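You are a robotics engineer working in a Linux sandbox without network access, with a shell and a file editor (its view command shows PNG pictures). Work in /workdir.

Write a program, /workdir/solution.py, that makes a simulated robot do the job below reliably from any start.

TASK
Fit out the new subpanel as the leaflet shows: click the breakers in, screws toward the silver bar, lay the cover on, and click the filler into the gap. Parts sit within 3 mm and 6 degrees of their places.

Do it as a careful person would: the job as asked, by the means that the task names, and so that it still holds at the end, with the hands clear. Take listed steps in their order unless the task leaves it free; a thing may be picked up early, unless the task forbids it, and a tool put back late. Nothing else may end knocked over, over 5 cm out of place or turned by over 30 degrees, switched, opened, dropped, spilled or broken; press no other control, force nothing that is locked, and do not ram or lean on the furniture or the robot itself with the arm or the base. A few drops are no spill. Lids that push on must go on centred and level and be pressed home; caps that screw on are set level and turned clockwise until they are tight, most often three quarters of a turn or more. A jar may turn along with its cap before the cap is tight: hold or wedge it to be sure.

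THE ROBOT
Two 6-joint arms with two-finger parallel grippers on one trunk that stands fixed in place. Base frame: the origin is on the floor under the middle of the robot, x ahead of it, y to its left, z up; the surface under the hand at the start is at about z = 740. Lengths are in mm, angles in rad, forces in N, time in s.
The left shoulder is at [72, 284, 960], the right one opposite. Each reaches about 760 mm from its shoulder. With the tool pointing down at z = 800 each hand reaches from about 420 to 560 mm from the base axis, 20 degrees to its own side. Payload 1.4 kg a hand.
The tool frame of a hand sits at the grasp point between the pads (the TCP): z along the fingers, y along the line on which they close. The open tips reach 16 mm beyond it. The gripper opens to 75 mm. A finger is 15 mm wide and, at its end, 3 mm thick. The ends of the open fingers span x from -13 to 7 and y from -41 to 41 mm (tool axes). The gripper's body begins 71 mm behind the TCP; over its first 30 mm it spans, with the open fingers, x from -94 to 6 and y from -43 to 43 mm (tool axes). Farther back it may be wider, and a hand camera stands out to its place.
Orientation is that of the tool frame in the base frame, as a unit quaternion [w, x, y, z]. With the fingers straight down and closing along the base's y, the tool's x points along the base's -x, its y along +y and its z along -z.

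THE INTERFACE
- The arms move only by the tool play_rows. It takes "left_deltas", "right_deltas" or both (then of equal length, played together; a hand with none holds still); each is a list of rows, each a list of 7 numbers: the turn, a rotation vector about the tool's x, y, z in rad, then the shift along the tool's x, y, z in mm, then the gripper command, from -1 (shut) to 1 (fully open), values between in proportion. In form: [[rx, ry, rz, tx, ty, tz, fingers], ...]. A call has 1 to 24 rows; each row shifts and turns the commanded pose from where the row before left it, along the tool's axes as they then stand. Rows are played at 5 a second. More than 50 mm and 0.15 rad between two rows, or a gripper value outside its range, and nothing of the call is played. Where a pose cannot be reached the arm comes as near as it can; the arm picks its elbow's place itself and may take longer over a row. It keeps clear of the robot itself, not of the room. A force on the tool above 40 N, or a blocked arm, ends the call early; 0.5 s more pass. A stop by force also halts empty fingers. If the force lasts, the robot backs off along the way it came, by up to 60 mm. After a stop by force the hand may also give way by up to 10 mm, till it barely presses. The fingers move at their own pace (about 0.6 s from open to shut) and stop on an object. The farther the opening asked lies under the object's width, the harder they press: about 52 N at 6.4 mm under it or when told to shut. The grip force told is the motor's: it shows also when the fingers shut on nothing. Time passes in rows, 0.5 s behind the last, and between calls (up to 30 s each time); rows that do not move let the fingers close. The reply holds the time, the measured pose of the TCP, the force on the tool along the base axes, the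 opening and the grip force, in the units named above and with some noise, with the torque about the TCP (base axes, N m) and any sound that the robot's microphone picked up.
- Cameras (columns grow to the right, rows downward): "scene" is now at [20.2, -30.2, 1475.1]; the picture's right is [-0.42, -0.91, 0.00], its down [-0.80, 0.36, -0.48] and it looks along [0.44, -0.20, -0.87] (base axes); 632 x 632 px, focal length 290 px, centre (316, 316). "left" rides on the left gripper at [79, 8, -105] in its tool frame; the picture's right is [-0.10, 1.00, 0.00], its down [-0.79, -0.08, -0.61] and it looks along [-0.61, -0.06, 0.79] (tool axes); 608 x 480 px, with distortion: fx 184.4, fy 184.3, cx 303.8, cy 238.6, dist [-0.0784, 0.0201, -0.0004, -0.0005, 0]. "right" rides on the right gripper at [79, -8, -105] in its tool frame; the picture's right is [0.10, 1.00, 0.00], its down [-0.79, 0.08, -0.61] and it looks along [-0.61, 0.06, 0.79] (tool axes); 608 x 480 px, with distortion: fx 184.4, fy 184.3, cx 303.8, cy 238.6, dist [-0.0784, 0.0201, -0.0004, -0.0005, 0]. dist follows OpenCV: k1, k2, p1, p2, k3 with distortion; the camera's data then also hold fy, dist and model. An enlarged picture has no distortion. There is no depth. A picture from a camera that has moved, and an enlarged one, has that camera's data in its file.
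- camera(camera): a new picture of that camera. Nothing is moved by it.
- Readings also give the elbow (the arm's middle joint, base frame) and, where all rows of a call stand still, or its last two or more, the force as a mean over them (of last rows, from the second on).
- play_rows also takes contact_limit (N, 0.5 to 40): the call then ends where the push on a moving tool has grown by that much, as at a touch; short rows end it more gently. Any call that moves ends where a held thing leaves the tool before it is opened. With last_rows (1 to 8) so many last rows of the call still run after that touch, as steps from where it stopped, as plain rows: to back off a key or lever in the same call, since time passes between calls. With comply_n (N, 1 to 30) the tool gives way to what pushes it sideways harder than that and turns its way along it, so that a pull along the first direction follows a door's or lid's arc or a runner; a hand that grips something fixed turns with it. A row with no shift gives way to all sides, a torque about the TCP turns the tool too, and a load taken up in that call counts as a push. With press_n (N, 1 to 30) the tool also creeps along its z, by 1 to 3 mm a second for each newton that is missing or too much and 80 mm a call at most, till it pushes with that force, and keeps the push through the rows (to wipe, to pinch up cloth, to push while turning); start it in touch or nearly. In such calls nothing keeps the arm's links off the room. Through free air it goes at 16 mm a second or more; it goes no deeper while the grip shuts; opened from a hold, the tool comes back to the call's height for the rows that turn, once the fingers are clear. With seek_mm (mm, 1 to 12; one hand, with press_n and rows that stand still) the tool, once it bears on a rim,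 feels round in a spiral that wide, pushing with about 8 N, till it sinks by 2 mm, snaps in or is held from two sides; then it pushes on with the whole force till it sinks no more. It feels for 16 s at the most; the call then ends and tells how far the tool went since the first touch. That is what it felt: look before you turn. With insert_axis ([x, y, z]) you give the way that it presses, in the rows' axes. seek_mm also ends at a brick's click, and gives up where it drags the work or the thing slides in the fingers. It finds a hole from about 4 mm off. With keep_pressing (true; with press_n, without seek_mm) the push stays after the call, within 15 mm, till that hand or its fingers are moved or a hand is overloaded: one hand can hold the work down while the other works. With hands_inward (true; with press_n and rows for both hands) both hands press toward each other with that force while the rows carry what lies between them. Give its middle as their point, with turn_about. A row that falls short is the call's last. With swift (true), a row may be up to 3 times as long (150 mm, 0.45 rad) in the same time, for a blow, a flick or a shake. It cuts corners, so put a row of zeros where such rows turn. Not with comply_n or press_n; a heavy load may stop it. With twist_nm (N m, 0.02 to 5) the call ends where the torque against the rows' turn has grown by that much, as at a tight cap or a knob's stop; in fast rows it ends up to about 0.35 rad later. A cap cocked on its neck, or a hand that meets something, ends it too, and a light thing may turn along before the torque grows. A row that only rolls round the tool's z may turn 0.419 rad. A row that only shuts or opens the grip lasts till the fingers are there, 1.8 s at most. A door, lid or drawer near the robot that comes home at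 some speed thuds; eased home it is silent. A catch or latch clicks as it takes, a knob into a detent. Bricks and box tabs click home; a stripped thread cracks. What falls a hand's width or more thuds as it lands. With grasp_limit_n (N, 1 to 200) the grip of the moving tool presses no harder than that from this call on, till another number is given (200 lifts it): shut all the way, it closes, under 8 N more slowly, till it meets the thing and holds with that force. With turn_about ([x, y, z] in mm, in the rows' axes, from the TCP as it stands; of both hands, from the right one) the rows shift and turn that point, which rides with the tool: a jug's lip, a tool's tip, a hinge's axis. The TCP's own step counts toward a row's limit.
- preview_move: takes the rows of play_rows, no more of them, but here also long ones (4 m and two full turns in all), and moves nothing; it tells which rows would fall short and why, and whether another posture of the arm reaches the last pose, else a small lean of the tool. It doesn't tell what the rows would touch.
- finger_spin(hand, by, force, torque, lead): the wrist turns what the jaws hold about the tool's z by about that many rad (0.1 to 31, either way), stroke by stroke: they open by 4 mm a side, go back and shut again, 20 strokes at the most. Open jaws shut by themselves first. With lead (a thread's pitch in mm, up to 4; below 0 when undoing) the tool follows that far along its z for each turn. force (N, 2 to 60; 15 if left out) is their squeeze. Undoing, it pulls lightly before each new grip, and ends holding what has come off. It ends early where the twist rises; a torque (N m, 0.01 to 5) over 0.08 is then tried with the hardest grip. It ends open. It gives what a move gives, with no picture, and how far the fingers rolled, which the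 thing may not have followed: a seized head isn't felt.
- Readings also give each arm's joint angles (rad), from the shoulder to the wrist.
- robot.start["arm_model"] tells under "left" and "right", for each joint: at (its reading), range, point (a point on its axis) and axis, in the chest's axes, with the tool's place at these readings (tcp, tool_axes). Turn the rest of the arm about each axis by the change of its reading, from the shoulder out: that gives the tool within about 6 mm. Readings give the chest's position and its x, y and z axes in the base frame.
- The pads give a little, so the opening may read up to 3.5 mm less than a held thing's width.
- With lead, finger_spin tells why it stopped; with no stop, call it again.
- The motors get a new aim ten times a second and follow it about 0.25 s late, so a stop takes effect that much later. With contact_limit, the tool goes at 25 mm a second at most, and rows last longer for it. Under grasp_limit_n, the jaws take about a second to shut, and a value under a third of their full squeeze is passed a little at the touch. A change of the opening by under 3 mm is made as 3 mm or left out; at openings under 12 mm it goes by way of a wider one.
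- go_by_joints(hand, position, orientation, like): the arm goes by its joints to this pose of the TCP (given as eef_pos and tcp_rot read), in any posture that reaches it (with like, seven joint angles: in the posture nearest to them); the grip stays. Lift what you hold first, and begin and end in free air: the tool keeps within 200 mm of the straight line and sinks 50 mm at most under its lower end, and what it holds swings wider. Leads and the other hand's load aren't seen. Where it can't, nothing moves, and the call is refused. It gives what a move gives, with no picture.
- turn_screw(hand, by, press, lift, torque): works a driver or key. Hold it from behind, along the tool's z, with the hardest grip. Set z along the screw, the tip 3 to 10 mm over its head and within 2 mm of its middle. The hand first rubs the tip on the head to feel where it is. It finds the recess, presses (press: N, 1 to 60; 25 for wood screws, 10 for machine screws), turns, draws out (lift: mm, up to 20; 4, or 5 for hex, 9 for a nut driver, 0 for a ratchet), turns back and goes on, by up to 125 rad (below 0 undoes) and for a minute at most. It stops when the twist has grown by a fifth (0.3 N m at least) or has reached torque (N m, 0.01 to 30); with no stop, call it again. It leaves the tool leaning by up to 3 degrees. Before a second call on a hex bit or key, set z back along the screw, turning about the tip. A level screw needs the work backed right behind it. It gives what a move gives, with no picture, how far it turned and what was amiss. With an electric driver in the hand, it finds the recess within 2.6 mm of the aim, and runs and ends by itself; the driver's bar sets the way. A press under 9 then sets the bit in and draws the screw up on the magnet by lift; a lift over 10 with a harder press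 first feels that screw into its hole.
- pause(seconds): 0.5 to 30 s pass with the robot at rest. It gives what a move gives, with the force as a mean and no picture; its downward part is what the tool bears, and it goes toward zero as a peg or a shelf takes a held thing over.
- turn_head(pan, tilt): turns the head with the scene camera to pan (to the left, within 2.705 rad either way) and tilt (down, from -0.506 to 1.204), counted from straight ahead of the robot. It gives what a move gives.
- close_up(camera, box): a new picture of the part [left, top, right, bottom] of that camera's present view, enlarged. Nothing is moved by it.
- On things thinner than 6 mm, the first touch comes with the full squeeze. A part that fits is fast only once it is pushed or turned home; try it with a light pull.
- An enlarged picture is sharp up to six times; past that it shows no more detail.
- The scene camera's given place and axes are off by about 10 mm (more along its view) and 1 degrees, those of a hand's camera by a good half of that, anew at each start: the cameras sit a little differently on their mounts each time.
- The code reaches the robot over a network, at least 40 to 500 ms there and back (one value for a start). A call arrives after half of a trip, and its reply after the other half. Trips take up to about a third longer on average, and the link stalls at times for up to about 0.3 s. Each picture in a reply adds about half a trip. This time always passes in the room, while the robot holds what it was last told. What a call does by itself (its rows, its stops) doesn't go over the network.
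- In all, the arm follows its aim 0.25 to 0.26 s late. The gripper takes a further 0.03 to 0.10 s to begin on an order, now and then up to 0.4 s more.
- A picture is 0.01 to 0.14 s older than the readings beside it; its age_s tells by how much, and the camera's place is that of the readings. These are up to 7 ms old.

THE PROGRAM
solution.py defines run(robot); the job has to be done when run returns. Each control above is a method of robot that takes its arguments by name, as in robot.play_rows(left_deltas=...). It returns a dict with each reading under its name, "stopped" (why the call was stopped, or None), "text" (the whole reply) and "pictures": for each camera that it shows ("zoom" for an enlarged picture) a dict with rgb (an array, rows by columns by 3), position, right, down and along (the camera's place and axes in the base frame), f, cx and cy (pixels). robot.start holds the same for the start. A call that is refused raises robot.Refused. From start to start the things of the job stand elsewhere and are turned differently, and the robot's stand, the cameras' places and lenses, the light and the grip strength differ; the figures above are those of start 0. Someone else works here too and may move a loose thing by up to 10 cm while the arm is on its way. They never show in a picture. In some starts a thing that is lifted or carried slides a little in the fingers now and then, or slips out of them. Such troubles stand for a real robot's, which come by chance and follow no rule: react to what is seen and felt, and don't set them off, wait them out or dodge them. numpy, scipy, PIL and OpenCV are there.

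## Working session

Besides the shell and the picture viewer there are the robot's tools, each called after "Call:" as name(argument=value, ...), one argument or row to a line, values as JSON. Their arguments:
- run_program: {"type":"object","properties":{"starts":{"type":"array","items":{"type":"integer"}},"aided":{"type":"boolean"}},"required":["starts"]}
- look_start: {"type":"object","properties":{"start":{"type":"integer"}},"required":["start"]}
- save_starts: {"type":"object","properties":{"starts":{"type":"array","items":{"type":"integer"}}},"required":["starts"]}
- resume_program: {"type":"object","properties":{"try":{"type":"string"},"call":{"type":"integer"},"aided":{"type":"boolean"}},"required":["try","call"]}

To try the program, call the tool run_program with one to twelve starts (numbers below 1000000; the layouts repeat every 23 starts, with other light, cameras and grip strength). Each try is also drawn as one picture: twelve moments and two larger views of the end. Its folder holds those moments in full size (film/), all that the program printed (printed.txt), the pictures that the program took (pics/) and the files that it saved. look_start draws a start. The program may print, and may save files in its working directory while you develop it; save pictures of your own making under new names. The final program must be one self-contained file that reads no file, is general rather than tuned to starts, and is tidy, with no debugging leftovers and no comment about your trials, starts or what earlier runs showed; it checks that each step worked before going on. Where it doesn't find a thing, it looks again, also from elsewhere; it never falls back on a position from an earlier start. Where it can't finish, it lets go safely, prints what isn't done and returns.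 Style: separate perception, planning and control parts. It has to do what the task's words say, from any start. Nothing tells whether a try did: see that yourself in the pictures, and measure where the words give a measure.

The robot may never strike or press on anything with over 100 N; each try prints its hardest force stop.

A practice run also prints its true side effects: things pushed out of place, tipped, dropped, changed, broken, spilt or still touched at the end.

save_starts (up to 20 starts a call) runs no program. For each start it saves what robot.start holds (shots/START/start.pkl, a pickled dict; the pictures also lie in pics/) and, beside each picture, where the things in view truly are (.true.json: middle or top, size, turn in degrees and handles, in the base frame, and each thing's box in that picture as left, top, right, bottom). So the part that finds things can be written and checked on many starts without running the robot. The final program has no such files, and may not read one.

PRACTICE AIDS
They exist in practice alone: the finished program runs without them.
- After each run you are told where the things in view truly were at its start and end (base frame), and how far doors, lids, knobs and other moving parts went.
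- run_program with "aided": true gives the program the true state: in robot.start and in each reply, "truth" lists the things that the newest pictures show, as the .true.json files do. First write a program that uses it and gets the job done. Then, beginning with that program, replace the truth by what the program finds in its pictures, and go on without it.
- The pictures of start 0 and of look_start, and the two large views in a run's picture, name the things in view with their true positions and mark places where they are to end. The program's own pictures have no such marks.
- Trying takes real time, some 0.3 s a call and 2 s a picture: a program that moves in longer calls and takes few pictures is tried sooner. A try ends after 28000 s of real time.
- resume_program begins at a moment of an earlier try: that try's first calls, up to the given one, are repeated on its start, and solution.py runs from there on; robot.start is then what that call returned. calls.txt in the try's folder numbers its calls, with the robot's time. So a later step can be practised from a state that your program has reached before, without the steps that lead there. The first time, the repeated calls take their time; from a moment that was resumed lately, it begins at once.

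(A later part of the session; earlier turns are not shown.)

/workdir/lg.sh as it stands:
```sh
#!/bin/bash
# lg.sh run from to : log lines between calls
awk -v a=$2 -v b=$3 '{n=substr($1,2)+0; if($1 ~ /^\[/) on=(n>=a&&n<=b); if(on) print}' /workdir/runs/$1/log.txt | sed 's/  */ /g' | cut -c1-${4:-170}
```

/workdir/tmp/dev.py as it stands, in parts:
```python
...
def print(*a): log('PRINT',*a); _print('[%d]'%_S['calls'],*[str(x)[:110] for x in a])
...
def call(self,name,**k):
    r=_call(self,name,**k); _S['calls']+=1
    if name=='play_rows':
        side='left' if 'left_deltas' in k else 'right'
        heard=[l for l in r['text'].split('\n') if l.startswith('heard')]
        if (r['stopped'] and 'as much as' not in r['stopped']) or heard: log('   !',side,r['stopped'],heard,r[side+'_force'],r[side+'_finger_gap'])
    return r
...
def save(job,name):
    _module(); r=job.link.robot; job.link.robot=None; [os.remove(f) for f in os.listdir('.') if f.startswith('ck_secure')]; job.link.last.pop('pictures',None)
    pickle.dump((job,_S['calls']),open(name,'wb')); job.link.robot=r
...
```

```bash
cd /workdir; cat src/c_track.py
```

```text
# ======================================================================================
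# Perception: pictures, shapes and the fitting of a shape's edges to a picture
# ======================================================================================

EDGE_WORTH = 0.15


class View:
    """A picture and the camera that took it."""

    def __init__(self, picture, T=None):
        self.rgb = picture["rgb"]
        self.height, self.width = self.rgb.shape[:2]
        self.f = np.array([picture["f"], picture.get("fy", picture["f"])], float)
        self.centre = np.array([picture["cx"], picture["cy"]], float) - 0.5
        self.dist = np.array(picture.get("dist", np.zeros(5)), float)
        u, _, vt = np.linalg.svd(np.stack([picture[k] for k in ("right", "down", "along")], 1))
        self.told = pose(u @ vt, picture["position"])
        self.T = self.told if T is None else T
        self.tone = blurred(np.log(self.rgb.astype(np.float32) + 24), 0.7)

    def pixels(self, local):
        """Pixels of points given in the camera's own frame."""
        xy = local[..., :2] / np.maximum(local[..., 2:], 1e-3)
        if self.dist.any():
            k1, k2, p1, p2, _ = self.dist
            x, y = xy[..., 0], xy[..., 1]
            r2 = x * x + y * y
            scale = 1 + k1 * r2 + k2 * r2 * r2
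            xy = np.stack([x * scale + 2 * p1 * x * y + p2 * (r2 + 2 * x * x),
                           y * scale + p1 * (r2 + 2 * y * y) + 2 * p2 * x * y], -1)
        return xy * self.f + self.centre

    def project(self, points):
        return self.pixels(apply(inv(self.T), points))

    def inside(self, pixels, margin=2):
        return ((pixels >= margin) & (pixels <= np.array([self.width, self.height]) - 1 - margin)).all(-1)

    def on_plane(self, pixels, height):
        """Where the rays through undistorted pixels meet a level plane."""
        xy = (np.asarray(pixels, float) - self.centre) / self.f
        rays = np.concatenate([xy, np.ones_like(xy[..., :1])], -1) @ self.T[:3, :3].T
        return self.T[:3, 3] + rays * (height - self.T[2, 3]) / rays[..., 2:]

    def sample(self, image, pixels):
        flat = np.asarray(pixels, np.float32).reshape(-1, 2)
        rows = -(-len(flat) // 1024)
        grid = np.resize(flat, (max(rows, 1), 1024, 2))
        values = cv2.remap(image, grid, None, cv2.INTER_LINEAR, borderMode=cv2.BORDER_REPLICATE)
        values = values.reshape(grid.shape[0] * 1024, -1)[:len(flat)]
        return values.reshape(np.shape(pixels)[:-1] + image.shape[2:])


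class Block:
    """A box with edges bevelled along x, y, z. Trust weighs its edges in a fit; at 0 it only hides."""

    def __init__(self, x, y, z, bevel=0.0, trust=1.0, frame=None):
        self.low, self.high = np.array([x, y, z], float).T
        self.bevel, self.trust = np.broadcast_to(bevel, 3), trust
        self.frame = np.eye(4) if frame is None else frame
        self.middle = apply(self.frame, (self.low + self.high) / 2)
        self.half = (self.high - self.low) / 2
        self.axes = self.frame[:3, :3]

    def moved(self, T):
        return Block(*np.stack([self.low, self.high], 1), self.bevel, self.trust, T @ self.frame)

    def depth(self, points):
        """Signed distance of points from the box."""
        d = np.abs((points - self.middle) @ self.axes) - self.half
        return np.linalg.norm(np.maximum(d, 0), axis=-1) + np.minimum(d.max(-1), 0)

    def planes(self):
        normals = np.concatenate([self.axes.T, -self.axes.T])
        return np.column_stack([normals, normals @ self.middle + np.tile(self.half, 2)])

    def corners(self):
        signs = np.array([[a, b, c] for a in (-1, 1) for b in (-1, 1) for c in (-1, 1)])
        return self.middle + (signs * self.half) @ self.axes.T

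    def skin(self, step, inset):
        """Points spread over the faces, and the normal at each."""
        points, normals = [], []
        for k, sign in itertools.product(range(3), (1, -1)):
            lines = [np.linspace(inset - h, h - inset, 2 + int(2 * h / step)) for h in self.half]
            lines[k] = [sign * self.half[k]]
            points.append(np.stack(np.meshgrid(*lines), -1).reshape(-1, 3) @ self.axes.T + self.middle)
            normals.append(np.tile(sign * self.axes[:, k], (len(points[-1]), 1)))
        return np.concatenate(points), np.concatenate(normals)


def patch(x, y, z, tint=(0, 0, 0), trust=1.0, side=1):
    """The outline of a flat mark; the one of x, y, z that is a single number names its plane.

    The tint tells in which colours the mark outshines its ground, where that is known.
    """
    spans = [np.broadcast_to(np.array(v, float), 2) for v in (x, y, z)]
    flat = int(np.argmin([abs(s[1] - s[0]) for s in spans]))
    a, b = [(flat + 1) % 3, (flat + 2) % 3][::side]
    corners = np.zeros((4, 3))
    corners[:, flat] = spans[flat][0]
    corners[:, a], corners[:, b] = spans[a][[0, 1, 1, 0]], spans[b][[0, 0, 1, 1]]
    return [(corners[k], corners[(k + 1) % 4], side * np.eye(3)[flat], trust, unit(tint)) for k in range(4)]


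class Shape:
    """A rigid thing made of blocks and marks, with points spread along its edges."""

    def __init__(self, blocks, marks=(), spacing=4.0):
        self.blocks, self.marks, self.spacing = blocks, list(marks), spacing
        self.solids = np.array([b.planes() for b in blocks])
        self.corners = np.concatenate([b.corners() for b in blocks])
        self.middle = (self.corners.min(0) + self.corners.max(0)) / 2
        self.size = np.linalg.norm(np.ptp(self.corners, axis=0))
        rows = []
        for block in blocks:
            if block.trust:
                rows += [row + (np.zeros(3),) for row in self.block_edges(block)]
        for start, end, normal, trust, tint in marks:
            rows += [(p, unit(end - start), normal, normal, 0, trust, tint) for p in self.spread(start, end)]
        self.plain = blocks[0].skin(0.3 * np.median(blocks[0].half), 0.5 * blocks[0].half.min())
        self.points, self.tangents, self.face_a, self.face_b, self.bevel, self.trust, self.tints = (
            np.array(column, float) for column in zip(*rows))

    def joined(self, other, T):
        """This shape with another fixed to it at pose T."""
        marks = [(*apply(T, [a, b]), T[:3, :3] @ normal, *rest) for a, b, normal, *rest in other.marks]
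        return Shape(self.blocks + [b.moved(T) for b in other.blocks], self.marks + marks, self.spacing)

    def spread(self, start, end):
        count = max(1, round(np.linalg.norm(end - start) / self.spacing))
        return start + np.outer((np.arange(count) + 0.5) / count, end - start)

    def depth(self, points):
        return np.min([b.depth(points) for b in self.blocks], 0)

    def block_edges(self, block):
        rows = []
        for k in range(3):
            i, j = (k + 1) % 3, (k + 2) % 3
            along = block.axes[:, k]
            if block.half[k] < 2:
                continue
            for a in (block.axes[:, i], -block.axes[:, i]):
                for b in (block.axes[:, j], -block.axes[:, j]):
                    middle = block.middle + a * block.half[i] + b * block.half[j]
                    points = self.spread(middle - along * block.half[k], middle + along * block.half[k])
                    beside_a, beside_b, beyond = (self.depth(points + 0.2 * d) < 0 for d in (a - b, b - a, a + b))
                    for p, sa, sb, sc in zip(points, beside_a, beside_b, beyond):
                        if not (sa or sb or sc):
                            rows.append((p, along, a, b, block.bevel[k], block.trust))
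                        elif sc and sa != sb:
                            face = a if sb else b
                            rows.append((p + 0.05 * (face - (b if sb else a)), along, face, face, 0, 0.3 * block.trust))
        return rows

    def edges_seen(self, eye, solids=None):
        """Indices, places and weights of the edge points that an eye in the shape's frame sees."""
        toward = unit(eye - self.points)
        a, b = np.sum(toward * self.face_a, 1), np.sum(toward * self.face_b, 1)
        front = np.maximum(a, b) > 0.03
        both = np.minimum(a, b) > 0.03
        share = np.where(both, 0.5, ((a > b) == (a + b > 0)).astype(float))[:, None]
        points = self.points - self.bevel[:, None] * (share * self.face_a + (1 - share) * self.face_b)
        index = np.flatnonzero(front)
        starts = (self.points + 0.15 * (self.face_a + self.face_b))[index]
        hidden = blocked(starts, eye, self.solids)
        if solids is not None and len(solids):
            hidden |= blocked(starts, eye, solids)
        index = index[~hidden]
        weights = self.trust * np.where(both & (self.bevel > 0), 0.5, 1.0)
        return index, points[index], weights[index]


def mismatch(shape, A, B):
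    """How far a shape's corners at one pose lie from the nearest of them at another, at the most."""
    return np.linalg.norm(apply(A, shape.corners)[:, None] - apply(B, shape.corners), axis=-1).min(1).max()


def moved_solids(solids, T, grow=0.0):
    normals = solids[..., :3] @ T[:3, :3].T
    return np.concatenate([normals, (solids[..., 3] + normals @ T[:3, 3] + grow)[..., None]], -1)


def hindrance(points, eye, solids):
    """How far (0 to 1) along the line from each point to the eye the last of the convex solids ends."""
    normals, offsets = solids[..., :3].astype(np.float32), solids[..., 3].astype(np.float32)
    out_start = np.einsum("skd,pd->psk", normals, points.astype(np.float32), optimize=True) - offsets
    out_eye = normals @ eye.astype(np.float32) - offsets
    change = out_start - out_eye
    t = out_start / np.where(np.abs(change) < 1e-6, 1e-6, change)
    enter = np.maximum(np.where(change > -1e-6, t, 0).max(-1), 0)
    leave = np.minimum(np.where(change <= -1e-6, t, 1).min(-1), 1)
    return np.where(enter < leave, leave, 0).max(-1)


def blocked(points, eye, solids):
    return hindrance(points, eye, solids) > 0


def outline_mask(size, pixels):
    """Which pixels of a picture lie within the outline of some."""
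    outline = cv2.convexHull(np.round(pixels).astype(np.int32))
    return cv2.fillConvexPoly(np.zeros(size, np.uint8), outline, 1) > 0


def blurred(image, width):
    return cv2.GaussianBlur(image, (0, 0), width)


def face_pixels(view, shape, T, skin, solids):
    """The pixels of those points on a shape's faces that are seen."""
    points, normals = skin
    eye = apply(inv(T), view.T[:3, 3])
    points = (points + 0.2 * normals)[np.sum(normals * unit(eye - points), 1) > 0.15]
    seen = ~blocked(points, eye, shape.solids)
    if solids is not None and len(solids):
        seen &= ~blocked(apply(T, points), view.T[:3, 3], solids)
    pixels = view.project(apply(T, points[seen]))
    return pixels[view.inside(pixels)]


def saturate(contrast):
    return contrast ** 2 / (contrast ** 2 + 0.14 ** 2)


class Edges:
    """The visible edge points of a shape at one pose, and the picture's edges across each."""

    def __init__(self, view, shape, T, reach, solids=None):
        self.view = view
        to_shape = inv(T)
        others = None if solids is None or not len(solids) else moved_solids(solids, to_shape)
        index, points, weights = shape.edges_seen(apply(to_shape, view.T[:3, 3]), others)
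        local = inv(view.T) @ T
        here = apply(local, points)
        pixels = view.pixels(here)
        along = view.pixels(apply(local, points + 0.5 * shape.tangents[index])) - pixels
        length = 2 * shape.spacing * np.linalg.norm(along, axis=1)
        keep = (here[:, 2] > 25) & view.inside(pixels) & (length > 0.8)
        self.tints, self.points, self.pixels = shape.tints[index[keep]], points[keep], pixels[keep]
        self.weights = weights[keep] * np.minimum(length[keep] / 4, 1)
        self.along, self.length = unit(along[keep]), length[keep]
        self.across = self.along[:, ::-1] * [-1, 1]
        self.reach = reach

    def search(self, choices=4):
        """Offsets (px) and strengths (0 to 1) of the strongest edges across each point."""
        steps = np.arange(-self.reach - 2, self.reach + 3, dtype=float)
        spread = np.linspace(-0.5, 0.5, 5) * np.clip(self.length, 3, 12)[:, None]
        grid = (self.pixels[:, None, None] + steps[:, None, None] * self.across[:, None, None]
                + spread[:, None, :, None] * self.along[:, None, None])
        profile = np.sort(self.view.sample(self.view.tone, grid), 2)[:, :, 1:-1].mean(2)
        slope = self.contrast(profile[:, :-2] - profile[:, 2:])
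        left, middle, right = slope[:, :-2], slope[:, 1:-1], slope[:, 2:]
        peaks = np.where((middle > left) & (middle >= right), middle, 0)
        shift = 0.5 * (left - right) / np.minimum(left - 2 * middle + right, -1e-6)
        best = np.argsort(-peaks, 1)[:, :choices]
        offsets = np.take_along_axis(steps[2:-2] + np.clip(shift, -0.5, 0.5), best, 1)
        peaks = np.take_along_axis(peaks, best, 1)
        return offsets, saturate(peaks)

    def contrast(self, steps):
        """How much each point's steps in tone look like the edge expected there."""
        tinted = np.maximum(np.einsum("psc,pc->ps", steps, self.tints), 0)
        return np.where(self.tints.any(1)[:, None], tinted, np.linalg.norm(steps, axis=-1))

    def ratings(self, poses):
        """The share of these points that lie on an edge of the picture, for each of some poses nearby."""
        pixels = np.stack([self.view.project(apply(T, self.points)) for T in poses], 1)
        side = lambda k: self.view.sample(self.view.tone, pixels + k * self.across[:, None])
        strength = saturate(self.contrast(side(-1) - side(1))) * self.view.inside(pixels)
        return self.weights @ strength / max(self.weights.sum(), 1e-9)

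    def offsets(self, T):
        return np.sum((self.view.project(apply(T, self.points)) - self.pixels) * self.across, 1)


class Fit:
    """A fitted pose. Its score is the share of the shape's edges found; its quality needs that in every direction."""

    def __init__(self, T, step, information, score=0.0, least=0.0):
        self.T, self.step, self.information, self.score = T, step, information, score
        self.merit = score - 0.004 * step @ step
        self.quality = min(score, 1.25 * least)


def fit_shape(view, shape, T, freedom, reaches=(12, 5, 3), solids=None, pivot=None, prior=None):
    """Refine a pose. The rows of freedom are the allowed shifts and turns, each one spread long."""
    prior = T if prior is None else prior
    pivot = apply(prior, shape.middle) if pivot is None else pivot
    place = lambda x: nudged(prior, x @ freedom, pivot)
    x = np.linalg.lstsq(freedom.T, twist_between(prior, T, pivot), rcond=None)[0]
    identity = np.eye(len(x))
    for reach in reaches:
        edges = Edges(view, shape, place(x), reach, solids)
        if edges.weights.sum() < 4:
            return Fit(prior, 0 * x, identity)
        found, strength = edges.search()
        J = np.stack([edges.offsets(place(x + 1e-2 * e)) / 1e-2 for e in identity], 1)
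        weights = edges.weights * EDGE_WORTH
        start = x.copy()
        for width in np.geomspace(0.55 * reach, max(0.2 * reach, 0.7), 7):
            miss = found - (J @ (x - start))[:, None]
            belief = strength * np.exp(-0.5 * (miss / width) ** 2)
            share = belief / (belief.sum(1, keepdims=True) + 0.15) * weights[:, None] / min(width, 2) ** 2
            information = (J.T * share.sum(1)) @ J + identity
            x = x + np.linalg.solve(information, J.T @ (share * miss).sum(1) - x)
    miss = found - (J @ (x - start))[:, None]
    support = (strength * np.exp(-0.5 * (miss / 1.3) ** 2)).max(1) * edges.weights
    met, sought = ((edges.across.T * w) @ edges.across for w in (support, edges.weights))
    least = np.linalg.eigvals(np.linalg.solve(sought + np.eye(2), met)).real.min()
    return Fit(place(x), x, information, support.sum() / edges.weights.sum(), least)


def freedom(shift=(0, 0, 0), turn=(0, 0, 0), axes=np.eye(3)):
    """Allowed shifts (mm) along and turns (degrees) about the columns of axes."""
    shift, turn = np.broadcast_to(shift, 3), np.radians(np.broadcast_to(turn, 3))
    rows = [np.r_[s * a, 0, 0, 0] for s, a in zip(shift, axes.T) if s]
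    return np.array(rows + [np.r_[0, 0, 0, t * a] for t, a in zip(turn, axes.T) if t])


class EdgeMaps:
    """A shrunk picture's edges sorted by direction, to try many poses of a shape quickly. The last map counts against any edge."""

    BINS = 12

    def __init__(self, view, shrink):
        self.view, self.shrink = view, shrink
        small = blurred(view.tone, 0.35 * shrink)[::shrink, ::shrink]
        dx, dy = cv2.Sobel(small, -1, 1, 0) / 4, cv2.Sobel(small, -1, 0, 1) / 4
        xx, yy, xy = (dx * dx).sum(2), (dy * dy).sum(2), (dx * dy).sum(2)
        power = np.hypot(xx - yy, 2 * xy)
        direction = np.arctan2(2 * xy, xx - yy)
        strength = power / (power + 0.2 ** 2)
        shares = [np.maximum(np.cos(direction - 2 * np.pi * k / self.BINS), 0) ** 3 for k in range(self.BINS)]
        self.maps = np.array([blurred(strength * share, 0.8) for share in shares] + [-strength], np.float32)

    def erase(self, points):
        """Leave out the edges within the outline of some points."""
        self.maps[:, outline_mask(self.maps.shape[1:], self.view.project(points) / self.shrink)] = 0

    def best_shifts(self, shape, poses, span, solids=None, normal=None, plain=0.0):
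        """Each pose, slid by up to span pixels to where it fits best, with its score; best first.

        With plain, edges within the shape's faces count against it by that weight.
        """
        view, n = self.view, int(np.ceil(span / self.shrink))
        padded = np.pad(self.maps, ((0, 0), (n, n + 1), (n, n + 1)))
        windows = np.lib.stride_tricks.sliding_window_view(padded, (2 * n + 1, 2 * n + 1), (1, 2))
        results = []
        for T in poses:
            edges = Edges(view, shape, T, 0, solids)
            if edges.weights.sum() < 4:
                continue
            every = slice(None, None, 1 + len(edges.points) // 300)
            pixels, weights = edges.pixels[every], edges.weights[every] / edges.weights[every].sum()
            angle = np.arctan2(edges.across[every, 1], edges.across[every, 0])
            bins = np.round(angle / np.pi * self.BINS).astype(int) % self.BINS
            if plain:
                inner = face_pixels(view, shape, T, shape.plain, solids)
                pixels, bins = np.concatenate([pixels, inner]), np.r_[bins, [self.BINS] * len(inner)].astype(int)
                weights = np.r_[weights, [plain / (len(inner) + 1)] * len(inner)]
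            column, row = np.round(pixels / self.shrink).astype(int).T
            scores = np.tensordot(weights.astype(np.float32), windows[bins, row, column], 1)
            dv, du = np.unravel_index(scores.argmax(), scores.shape)
            middle = apply(T, edges.points.mean(0))
            plane = view.T[:3, 2] if normal is None else normal
            sideways = np.linalg.svd(plane[None])[2][1:]
            per_mm = view.project(middle + sideways) - view.project(middle)
            step = np.linalg.solve(per_mm.T, (np.array([du, dv]) - n) * self.shrink) @ sideways
            results.append((float(scores.max()), shifted(T, step)))
        return sorted(results, key=lambda r: -r[0])
```

```bash
cd /workdir; ./lg.sh 035_start5 1225 1345 200
```

```text
[1229 1958] feel left -0.4 [-2.3, 0.9, 8.4]
[1230 1959] bear 1.5 [0.2, -3.9, -0.9] [0.0, -0.09, 0.05] 
[1231 1961] opening 58 -> 58.5 [-0.5, 0.6, 2.5]
[1233 1963] look right fifteen #202 sc 0.70 least 0.70 merit 0.69 moved [ 0.2 -1.5 2.5] 0.9deg sure 2.4 0.40 col t6.5 f0.9 g5.5 d4.1 
[1233 1963] pick right fifteen N-12/118 [ 272.2 -673.5 777.5]
[1237 1974] look right fifteen #203 sc 0.83 least 0.83 merit 0.82 moved [-0.9 0.3 -0. ] 0.9deg sure 2.9 0.40 col t7.1 f1.9 g6.1 d4.7 
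[1240 1977] look right fifteen #204 sc 0.79 least 0.79 merit 0.79 moved [ 1. -0.1 0. ] 0.5deg sure 3.5 0.40 col t7.3 f1.9 g6.1 d4.7 
[1246 1985] opening 0 -> 41.1 [0.6, -1.1, 2.6]
[1248 1987] inhand #205 sc 0.77 least 0.77 merit 0.77 moved [-1.5 -0.1 0.6] 0.3deg off nominal [-1.3 0.1 0.9] [-0.3 0.1 -0.2] 
[1248 1987] install right fifteen N-12/118
[1249 1990] ! right stopped in row 4 (right hand): the held thing left the tool; the commanded pose is now the measured one [] [-0.6, 0.2, -0.9] 0.0
[1251 1993] PRINT Setback: the fifteen slipped out of the fingers
[1262 1999] look head leaflet #205 sc 0.84 least 0.84 merit 0.84 moved [ 0. -0. -0.1] 0.1deg 
[1262 1999] look head panel #205 sc 0.73 least 0.73 merit 0.72 moved [-0. -0. 0.3] 0.4deg 
[1262 1999] look head cover #205 sc 0.69 least 0.69 merit 0.68 moved [-0. -0. -0.1] 0.4deg 
[1262 1999] look head filler #205 sc 0.71 least 0.71 merit 0.71 moved [-0.1 0. -0. ] 0.1deg 
[1262 1999] look head double #205 sc 0.80 least 0.80 merit 0.80 moved [-0. 0. -0.1] 0.1deg sure 3.6 0.40 
[1262 1999] look head twenty #205 sc 0.68 least 0.68 merit 0.68 moved [-0. -0. -0.] 0.1deg sure 5.4 0.40 
[1262 1999] look_for_fallen fifteen [ 302.2 -643.8 886. ]
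[1264 1999] hunt #206 13s [ 296. -596.] T:[ 296. -712. 752.] t90
[1266 1999] hunt #207 13s [ 266. -728.] T:[ 296. -712. 752.] t90
[1268 1999] hunt #208 13s [ 320. -878.] T:[ 296. -712. 752.] t90 | 0.95 [ 313. -879. 784.] t80 | 0.94 [ 309. -868. 794.] t81 | 0.94 [ 329. -915. 773.] t81
[1270 2061] look right panel #209 sc 0.00 least 0.00 merit 0.00 moved [ 0. 0. -0.] 0.0deg FAILED
[1271 2061] choose False [ 329.5 -915.2 773.5] t81 True
[1275 2067] hunt #217 11s [ 326. -956.] T:[ 296. -712. 752.] t90 | 1.05 [ 322. -949. 787.] t164 | 1.05 [ 329. -950. 786.] t164 | 1.04 [ 327. -962. 777.] t163
[1278 2083] look right panel #218 sc 0.00 least 0.00 merit 0.00 moved [ 0. 0. -0.] 0.0deg FAILED
[1279 2083] choose False [ 329.2 -971.6 768.1] t168 True
[1279 2083] look_near [ 302.2 -643.8 886. ]
[1282 2090] look_near (650, -150)
[1286 2100] look_near (650, 150)
[1292 2119] look_near (650, -450)
[1298 2137] look_near (650, 450)
[1303 2152] look_near (370, -150)
[1309 2171] look_near (370, 150)
[1315 2188] look_near (370, -450)
[1319 2203] look_near (370, 450)
[1324 2215] PRINT Setback: not found: fifteen
[1324 2215] STEP fit_breaker3 real 1693
[1335 2226] look head leaflet #225 sc 0.84 least 0.84 merit 0.84 moved [ 0. -0. -0.1] 0.1deg 
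[1335 2226] look head panel #225 sc 0.73 least 0.73 merit 0.73 moved [0. 0. 0.3] 0.4deg 
[1335 2226] look head cover #225 sc 0.69 least 0.69 merit 0.68 moved [ 0. 0. -0.1] 0.4deg 
[1335 2226] look head filler #225 sc 0.71 least 0.71 merit 0.71 moved [-0. -0. -0.] 0.1deg 
[1335 2226] look head double #225 sc 0.80 least 0.80 merit 0.80 moved [ 0. -0. -0.1] 0.1deg sure 3.8 0.40 
[1335 2226] look head twenty #225 sc 0.68 least 0.68 merit 0.68 moved [ 0. -0. -0.] 0.1deg sure 5.7 0.40 
[1335 2226] look head fifteen #225 sc 0.82 least 0.82 merit 0.82 moved [-0.3 0.9 -0.1] 0.2deg sure 0.1 0.35 
[1335 2226] survey [('lea', [854, -308]), ('pan', [451, -226]), ('cov', [779, 150]), ('fil', [721, -609]), ('dou', [494, 259]), ('twe', [509, 1]), ('fif', [290, -710])]
[1335 2226] pick left twenty H/145 [508.8 0.6 752.6]
[1339 2247] look left twenty #226 sc 0.66 least 0.66 merit 0.65 moved [-0.8 0.7 -0.8] 0.6deg sure 6.2 0.40 col t0.7 f6.8 g5.9 d7.7 
[1342 2250] look left twenty #227 sc 0.67 least 0.67 merit 0.67 moved [-0.8 -1.6 0.2] 0.3deg sure 6.2 0.40 col t0.1 f1.7 g1.8 d1.8 
```

```bash
cd /workdir; ls runs/035_start5/pics | awk -F_ '$1>=1250 && $1<=1340' | grep png | tr '\n' ' '; ./lg.sh 035_start5 1040 1225 150 | grep -E "STEP|pick|set_down|push|PRINT|install|look_near|survey"; cat m.py; cat src/g_robot.py
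```

```text
1252_zoom.png 1257_zoom.png 1260_zoom.png 1269_zoom.png 1272_zoom.png 1275_zoom.png 1280_zoom.png 1285_zoom.png 1296_zoom.png 1300_zoom.png 1303_zoom.png 1312_zoom.png 1319_zoom.png 1320_zoom.png 1321_zoom.png 1322_zoom.png 1323_zoom.png 1324_zoom.png 1325_zoom.png 1326_zoom.png 1327_scene.png 1328_zoom.png 1329_scene.png 1330_zoom.png 1331_scene.png 1332_zoom.png 1334_right.png 1335_zoom.png 1338_scene.png 1339_zoom.png [1040 1615] pushed to [507.1 -84.4 752.6] 120
[1087 1686] pushed to [434.8 -79.3 752.6] 89
[1087 1686] pick right fifteen H/231 [434.8 -79.3 752.6]
[1105 1724] PRINT Setback: the fifteen slipped out of the fingers
[1117 1735] survey [('lea', [854, -307]), ('pan', [451, -226]), ('cov', [779, 150]), ('fil', [721, -609]), ('dou', [494, 259]), ('twe', [509, 1]), ('f
[1117 1735] pick right fifteen H/231 [431.3 -77.7 752.6]
[1120 1756] pick right fifteen H/231 [431.7 -79.4 752.6]
[1135 1779] set_down right [ 270. -581.9 752.6] [-1. 0. 0.]
[1148 1808] pick right fifteen N-45/171 [ 269. -579.5 752.6]
[1155 1825] pick right fifteen N+45/171 [ 268.4 -582.1 752.6]
[1168 1842] set_down right [ 270. -671.9 777.5] [0. 0. 1.]
[1172 1855] PRINT Setback: the fifteen slipped out of the fingers
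[1183 1860] survey [('lea', [854, -307]), ('pan', [451, -226]), ('cov', [779, 150]), ('fil', [721, -609]), ('dou', [494, 259]), ('twe', [509, 1]), ('f
[1183 1860] pick right fifteen H/231 [ 300.8 -619.3 752.6]
[1194 1890] set_down right [ 270. -581.9 752.6] [-1. 0. 0.]
[1206 1913] pick right fifteen N-45/171 [ 269.8 -581.1 752.6]
[1217 1934] set_down right [ 270. -671.9 777.5] [0. 0. 1.]
import sys,glob
from PIL import Image
run=glob.glob(f'/workdir/runs/{sys.argv[1]}*')[0]; cols=int(sys.argv[2]); W=int(sys.argv[3]); ids=[]
for a in sys.argv[4:]:
    if '-' in a: x,y=a.split('-'); ids+=range(int(x),int(y)+1)
    else: ids.append(int(a))
ims=[Image.open(f'{run}/n{i:03d}.jpg') for i in ids]; H=int(W*480/608)
M=Image.new('RGB',(W*min(cols,len(ims)),H*((len(ims)+cols-1)//cols)))
for k,i in enumerate(ims): M.paste(i.resize((W,H),Image.LANCZOS),((k%cols)*W,(k//cols)*H))
M.save('/workdir/tmp/a.png')
# ======================================================================================
# Control: the link to the robot and its arms
# ======================================================================================

class Setback(Exception):
    """A step went otherwise than planned, so the table has to be looked over again."""


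class Link:
    """Makes the calls, keeps the newest readings and counts the catches heard to take and to let go."""

    def __init__(self, robot):
        self.robot, self.last, self.clicks = robot, dict(robot.start), 0

    def call(self, name, **arguments):
        try:
            reply = getattr(self.robot, name)(**arguments)
        except self.robot.Refused as refusal:
            raise Setback(f"{name} was refused: {refusal}") from None
        self.last.update(reply)
        heard = " ".join(line for line in reply["text"].splitlines() if line.startswith("heard"))
        self.clicks += heard.count("snap") - heard.count("pop")
        return reply

    def picture(self, camera, box=None):
        if box is None:
            return View(self.call("camera", camera=camera)["pictures"][camera])
        return View(self.call("close_up", camera=camera, box=[float(b) for b in box])["pictures"]["zoom"])


class Head:
    """The scene camera, whose true place is learnt along with the rest."""

    def __init__(self, link, belief):
        self.link, self.belief = link, belief
        self.part = belief.add(np.r_[10, 10, 14, np.radians([1, 1, 1])])

    def tiles(self):
        self.link.call("turn_head", pan=-0.15, tilt=0.95)
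        return [self.link.picture("scene", [left, top, left + 170, top + 170])
                for top in (178, 332) for left in (0, 154, 308, 462)]

    def close_up(self, points):
        whole = self.link.picture("scene")
        self.aim(whole)
        view = self.link.picture("scene", zoom_box(whole, apply(inv(whole.T), points), 1 / 6))
        self.aim(view)
        return view

    def aim(self, view):
        self.position = view.told[:3, 3]
        view.T = nudged(view.told, self.belief.mean[self.part], self.position)

    def errors(self, pivot):
        return transport(pivot - self.position)

    def screens(self, view, but):
        return NO_SOLIDS


class Arm:
    """One arm. Poses are true ones; the errors of its readings are learnt from its camera."""

    OFFSETS = np.radians([0.5, 0.5, 0.8, 2.2, 2.0, 2.0])
    SAG = np.radians([0, 0.5, 1.0, 4.0, 4.0, 0]) / 1000
    BASE = np.array([10.0, 8.0, 4.0])
    LOCAL = np.r_[2.5, 2.5, 2.5, np.radians([0.7, 0.7, 0.7])]
    SOFTNESS = np.array([3.5, 3.3, 2.2, 30, 28, 80]) * 1e-6

    def __init__(self, link, belief, side):
        self.link, self.belief, self.side = link, belief, side
        self.kin = Kinematics(link.last["arm_model"][side], np.array(link.last["chest position"]))
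        self.lens = View(link.last["pictures"][side])
        self.mount_told = self.mount = inv(self.reading()) @ self.lens.told
        self.part = belief.add(np.r_[self.OFFSETS, self.SAG, self.BASE, self.LOCAL],
                               np.r_[np.zeros(6), self.SAG, np.zeros(9)])
        self.last_seen = self.joints()
        self.opening, self.load, self.grasp, self.hold = OPEN, None, None, None

    def read(self, key):
        return self.link.last[f"{self.side}_{key}"]

    def reading(self):
        w, x, y, z = self.read("tcp_rot")
        return pose(Rotation.from_quat([x, y, z, w]).as_matrix(), self.read("eef_pos"))

    def joints(self):
        return np.array(self.read("joint angles"))[Kinematics.JOINTS]

    def error_matrix(self, q, T):
        """The tool's twist for each unknown: joint offsets, sag, the arm's place and a local rest."""
        J = self.kin.jacobian(q)
        lever = -(transport(T[:3, :3] @ [-38, 0, -120]) @ J)[2]
        return np.hstack([J, J * lever, np.eye(6, 3), np.eye(6) * self.memory(q)])

    def memory(self, q):
        return np.exp(-np.linalg.norm(q - self.last_seen))

    def errors(self, pivot):
        T = self.reading()
        return transport(pivot - T[:3, 3]) @ self.error_matrix(self.joints(), T)

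    def corrected(self, T, q):
        return nudged(T, self.error_matrix(q, T) @ self.belief.mean[self.part], T[:3, 3])

    def pose(self):
        return self.corrected(self.reading(), self.joints())

    def order_for(self, T):
        """The reading at which the tool is truly at T."""
        order = T
        for _ in range(3):
            order = T @ inv(self.corrected(order, self.kin.inverse(order[None])[0][0])) @ order
        return order

    def base_shift(self):
        return self.belief.mean[self.part[12:15]]

    def solve(self, poses):
        """True joint angles, spare reach, spare turn and skeleton for a stack of poses."""
        q, reach, skeleton = self.kin.inverse(shifted(poses, -self.base_shift()))
        turn = np.minimum(self.kin.spare_turn(q), self.kin.spare_turn(q - self.belief.mean[self.part[:6]]))
        return q, reach, turn, skeleton + self.base_shift()

    def place(self, q):
        return shifted(self.kin.forward(q), self.base_shift())

    def snapshot(self, box=None):
        view = self.link.picture(self.side, box)
        q = self.joints()
        self.belief.fade(self.part[15:], self.memory(q), self.LOCAL)
        self.last_seen = q
        view.tool_told = view.told @ inv(self.mount_told)
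        self.aim(view)
        return view

    def aim(self, view):
        """Put the newest picture's camera where it is now believed to be."""
        view.tool = self.corrected(view.tool_told, self.last_seen)
        view.T = view.tool @ self.mount

    def screens(self, view, but):
        """The solids of the hand and its load."""
        solids = moved_solids(hand_solids(self.read("finger_gap")), view.tool)
        if self.load is None or self.load is but:
            return solids
        return np.concatenate([solids, moved_solids(self.load.shape.solids, view.tool @ self.hold, 1.0)])

    def grip_value(self):
        return float(np.clip(2 * self.opening / OPEN - 1, -1, 1))

    def rows(self, poses, step=40.0, turn=7.0):
        rows, A = [], self.reading()
        for T in poses:
            start, goal = A, self.order_for(T)
            distance, angle = gap(start, goal)
            count = max(1, int(np.ceil(max(distance / step, angle / turn))))
            for k in range(count):
                B = blend(start, goal, (k + 1) / count)
                move, A = inv(A) @ B, B
                rows.append([*rotvec(move[:3, :3]).tolist(), *move[:3, 3].tolist(), self.grip_value()])
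        return rows

    def play(self, rows, **options):
        """Play rows. Gives whether they ended early at a touch."""
        while rows:
            stopped = self.link.call("play_rows", **{f"{self.side}_deltas": rows[:24]}, **options)["stopped"] or ""
            rows = rows[24:]
            if self.load is not None and ("left the tool" in stopped or self.read("finger_gap") < self.grasp.width - 5):
                lost, self.load, self.opening = self.load, None, self.grasp.opening
                lost.lose(self.pose()[:3, 3])
                for _ in range(2):
                    self.link.call("play_rows", **{f"{self.side}_deltas": [[0.0] * 6 + [self.grip_value()]] * 3})
                raise Setback(f"the {lost.kind} slipped out of the fingers")
            if "as much as was asked" in stopped:
                return True
            if stopped:
                raise Setback(f"the {self.side} arm was held up")
        return False

    def still(self, count):
        self.play([[0.0] * 6 + [self.grip_value()]] * count)

    def follow(self, poses, step=40.0, turn=7.0, **options):
        return self.play(self.rows(poses, step, turn), **options)

    def shift(self, vector, step=12.0):
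        self.follow([shifted(self.pose(), vector)], step)

    def settle(self, T, shift=0.6, turn=0.5, tries=3):
        for _ in range(tries):
            distance, angle = gap(self.pose(), T)
            if distance < shift and angle < turn:
                break
            self.follow([T], 12)

    def feel_down(self, T, near=6.0, beyond=0.0):
        """Go down to a pose, the last part in short steps, till the tool is held up. Gives the height left."""
        height = lambda: self.pose()[2, 3] - T[2, 3]
        free = np.clip(self.read("force")[2], -2, 1)
        if height() > near + 4:
            self.follow([raised(T, near)], 5, contact_limit=22)
        for _ in range(30):
            if self.read("force")[2] > free + 7.5 or height() < 1 - beyond:
                break
            self.follow([raised(T, max(height() - 3.5, -beyond))])
        return height()

    def bear(self, force):
        """Change the command toward a push straight down through the load, and no other force or torque."""
        T, J = self.pose(), self.kin.jacobian(self.joints())
        lever = np.zeros(3) if self.load is None else T[:3, :3] @ apply(self.hold, self.load.shape.middle)
        wanted = force * np.r_[EZ, np.cross(lever, EZ)]
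        felt = np.r_[self.read("force"), 1000 * np.array(self.read("wrist_torque"))]
        self.follow([nudged(T, 0.8 * J @ (self.SOFTNESS * (J.T @ (felt - wanted))), T[:3, 3])], 15, 3)

    def relax(self):
        """Take all push away, so that the tool does not spring when it lets go."""
        self.bear(0)
        for _ in range(4):
            self.bear(-1)
            if abs(self.read("force")[2] + 1) < 2:
                break

    def set_opening(self, opening):
        self.opening = opening
        self.still(3)
```

```bash
cd /workdir; python m.py 035_start5 3 500 206 207 208; ls runs/035_start5/pics | grep png | awk -F_ '$1>=1225 && $1<=1262' | tr '\n' ' '; grep -n "turn_head" runs/035_start5/calls.txt | tail -8; head -3 runs/035_start5/calls.txt
```

```text
1230_zoom.png 1238_zoom.png 1239_zoom.png 1240_zoom.png 1241_zoom.png 1242_zoom.png 1243_zoom.png 1244_zoom.png 1245_zoom.png 1249_zoom.png 1252_zoom.png 1257_zoom.png 1260_zoom.png 1443:1443 2400.9 s turn_head
1534:1534 2537.0 s turn_head
1552:1552 2587.4 s turn_head
1563:1563 2599.0 s turn_head
1574:1574 2609.5 s turn_head
1583:1583 2617.2 s turn_head
1594:1594 2627.7 s turn_head
1605:1605 2639.4 s turn_head
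1 3.3 s play_rows
2 4.5 s play_rows
3 5.6 s play_rows
```

View /workdir/tmp/a.png

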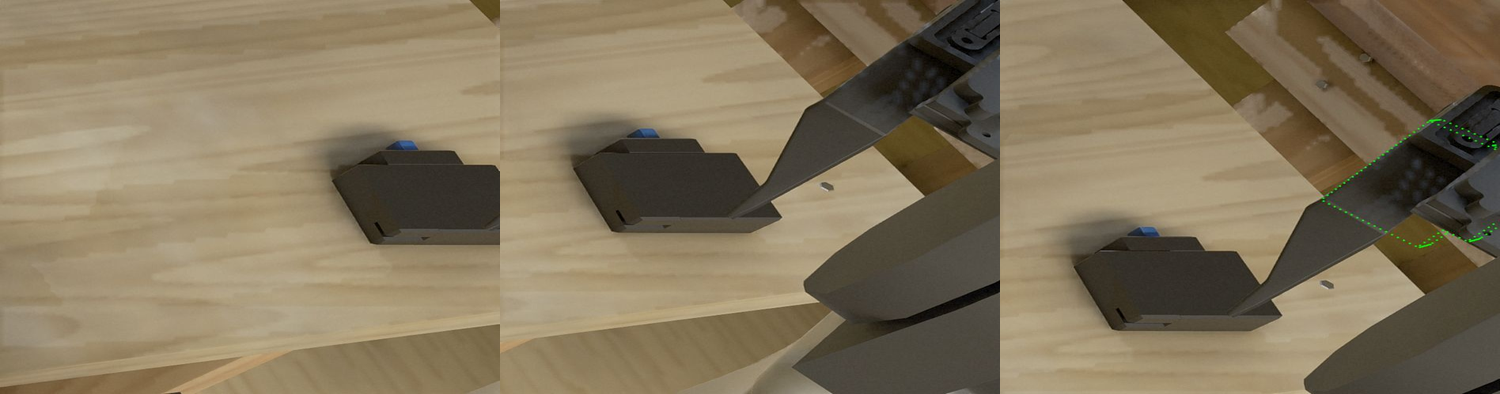

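```bash
cd /workdir; cd runs/035_start5; sed -n '1279,1287p' calls.txt; python - <<'P'
from PIL import Image
ids=['1252','1257','1260','1269','1272','1275','1280','1285','1296']
M=Image.new('RGB',(1500,1185))
for k,i in enumerate(ids): M.paste(Image.open(f'pics/{i}_zoom.png').resize((500,395)),((k%3)*500,(k//3)*395))
M.save('/workdir/tmp/a.png')
P
```

```text
1279 2084.2 s close_up
1280 2089.0 s play_rows
1281 2090.0 s play_rows
1282 2090.3 s close_up
1283 2097.8 s play_rows
1284 2099.4 s play_rows
1285 2100.4 s play_rows
1286 2100.7 s close_up
1287 2109.5 s play_rows
```

View /workdir/tmp/a.png

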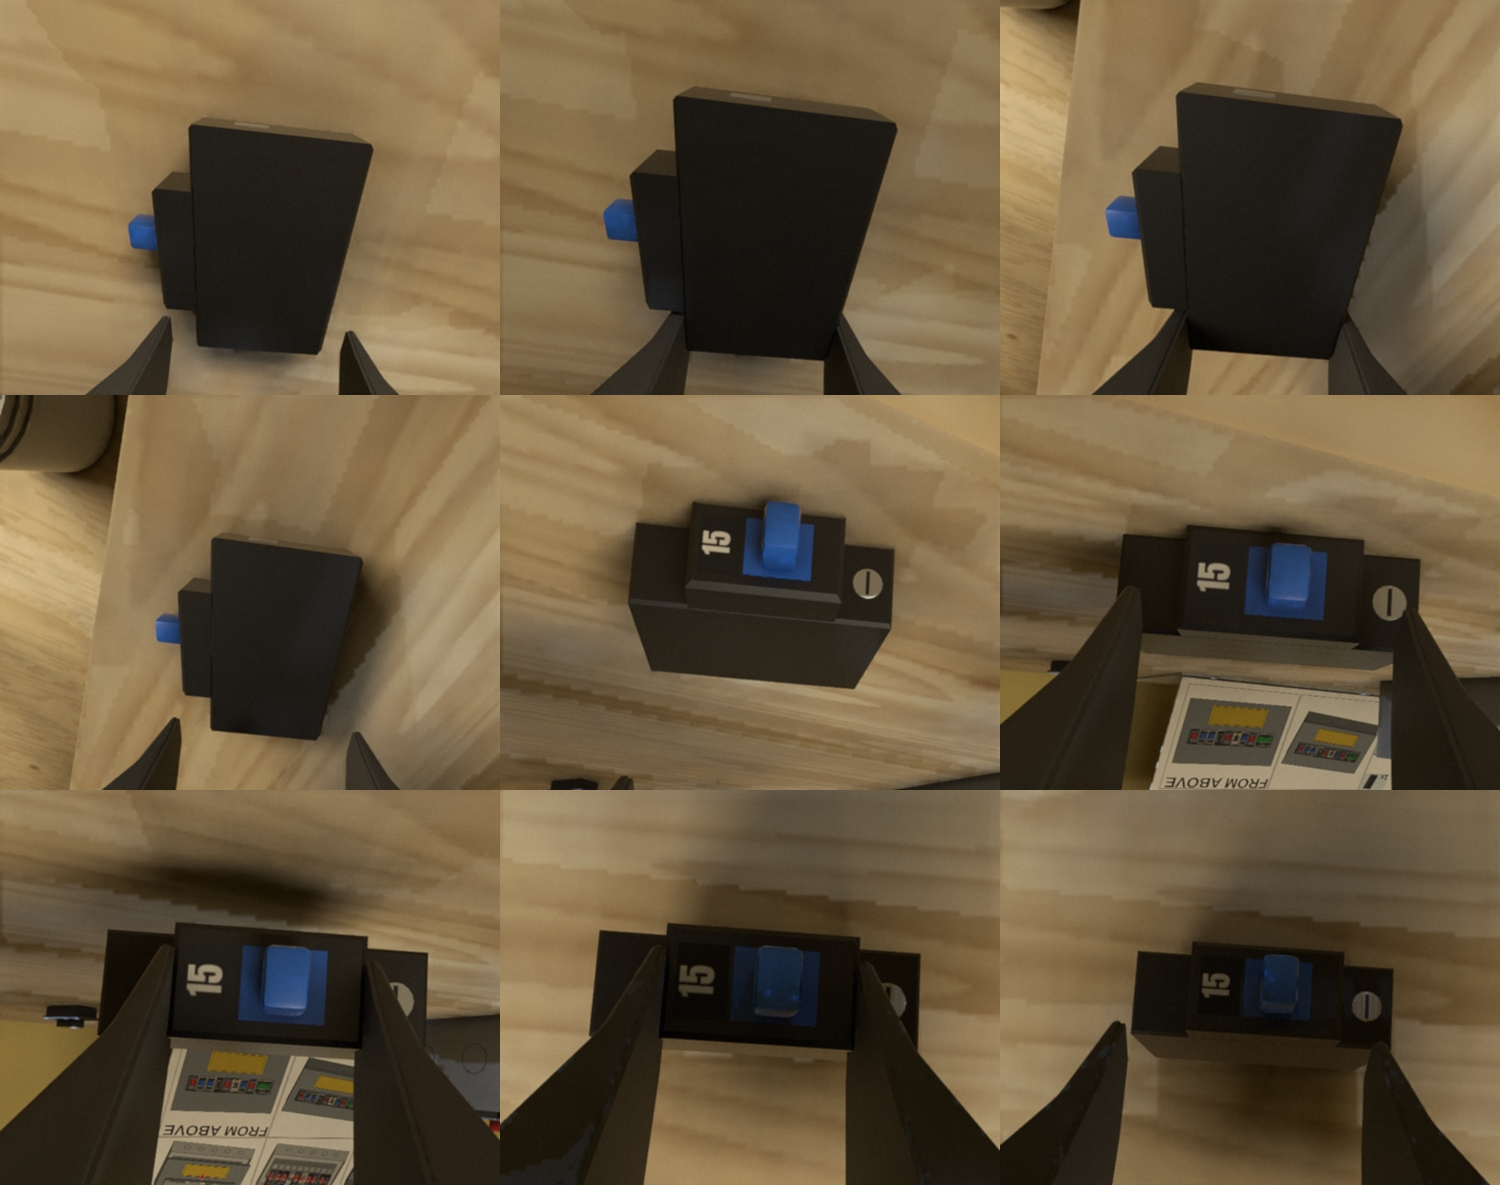

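```bash
cd /workdir/runs/035_start5; cat > /workdir/tmp/pc.py <<'P'
# usage: pc.py RUN cols width call...   -> montage of the pictures of these calls
import sys,glob,re
from PIL import Image
run='/workdir/runs/'+sys.argv[1]; cols=int(sys.argv[2]); W=int(sys.argv[3])
calls=[int(l.split()[0]) for l in open(run+'/calls.txt') if l.split()[-1]=='close_up']
zs=sorted(glob.glob(run+'/pics/*_zoom.png'),key=lambda f:int(re.findall(r'(\d+)_zoom',f)[0]))
print(len(calls),len(zs)); m=dict(zip(calls,zs)); ims=[Image.open(m[int(c)]) for c in sys.argv[4:]]; print([m[int(c)][-14:] for c in sys.argv[4:]])
H=max(int(W*i.height/i.width) for i in ims)
M=Image.new('RGB',(W*min(cols,len(ims)),H*((len(ims)+cols-1)//cols)))
for k,i in enumerate(ims): M.paste(i.resize((W,int(W*i.height/i.width)),Image.LANCZOS),((k%cols)*W,(k//cols)*H))
M.save('/workdir/tmp/a.png')
P
python /workdir/tmp/pc.py 035_start5 2 600 1282 1319
```

```text
418 418
['/1346_zoom.png', '/1384_zoom.png']
```

View /workdir/tmp/a.png

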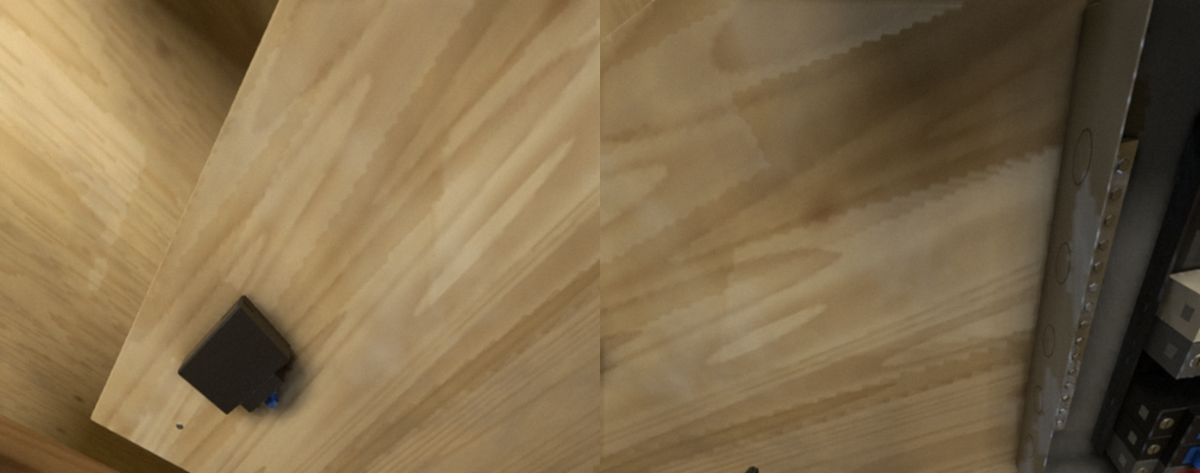

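```bash
cd /workdir; ./lg.sh 035_start5 1530 1562 200; python m.py 035_start5 4 400 258-269
```

```text
[1530 2529] DROP double [-14.1 -41.3 110.6]
[1531 2530] ! right None ['heard: thud'] [2.9, 0.2, -0.4] 51.7
[1531 2530] PRINT Setback: dropped double
[1542 2537] look head leaflet #257 sc 0.84 least 0.84 merit 0.84 moved [ 0. 0. -0.1] 0.1deg 
[1542 2537] look head panel #257 sc 0.71 least 0.71 merit 0.70 moved [-0.3 0. 0.1] 0.4deg 
[1542 2537] look head cover #257 sc 0.68 least 0.68 merit 0.68 moved [ 0. 0. -0.1] 0.4deg 
[1542 2537] look head filler #257 sc 0.71 least 0.71 merit 0.71 moved [-0.1 0. -0. ] 0.0deg 
[1542 2537] look head fifteen #257 sc 0.81 least 0.81 merit 0.81 moved [ 0. -0.1 -0.1] 0.2deg sure 0.2 0.40 
[1542 2537] look_for_fallen double [ 331. -231.6 934. ]
[1544 2537] hunt #258 14s [ 343. -238.] T:[ 337. -231. 809.] t27 | 1.32 [ 333. -230. 806.] t28 | 1.30 [ 323. -223. 824.] t146 | 1.29 [ 346. -234. 781.] t153
[1547 2575] look right panel #259 sc 0.63 least 0.63 merit 0.62 moved [ 0.5 -0.8 -1.7] 0.4deg 
[1548 2575] choose True [ 345.6 -233.9 780.9] t153 True
[1548 2575] look head double #268 sc 0.73 least 0.73 merit 0.73 moved [ 0.1 -0. -0.1] 0.0deg sure 0.0 0.01 
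[1548 2575] look right double #269 sc 0.70 least 0.70 merit 0.65 moved [-1.8 1.7 5. ] 1.7deg sure 0.0 0.08 col t0.3 f2.3 g1.1 d2.4 
[1548 2575] survey [('lea', [854, -307]), ('pan', [451, -226]), ('cov', [779, 150]), ('fil', [721, -609]), ('dou', [344, -233]), ('fif', [290, -710])]
[1548 2575] PRINT Setback: cannot get a good hold of the double
[1560 2587] look head leaflet #269 sc 0.84 least 0.84 merit 0.84 moved [-0. -0. -0.1] 0.1deg 
[1560 2587] look head panel #269 sc 0.72 least 0.72 merit 0.72 moved [0. 0.1 0.1] 0.4deg 
[1560 2587] look head cover #269 sc 0.68 least 0.68 merit 0.68 moved [ 0. 0. -0.1] 0.4deg 
[1560 2587] look head filler #269 sc 0.72 least 0.72 merit 0.72 moved [ 0.1 0.1 -0. ] 0.3deg 
[1560 2587] look head double #269 sc 0.78 least 0.78 merit 0.78 moved [-0.2 -0.1 -0.4] 0.4deg sure 0.0 0.09 
[1560 2587] look head fifteen #269 sc 0.81 least 0.81 merit 0.81 moved [ 0. -0. -0.1] 0.2deg sure 0.3 0.40 
[1560 2587] survey [('lea', [854, -307]), ('pan', [451, -226]), ('cov', [779, 150]), ('fil', [721, -609]), ('dou', [344, -233]), ('fif', [290, -710])]
[1560 2587] PRINT Setback: cannot get a good hold of the double
```

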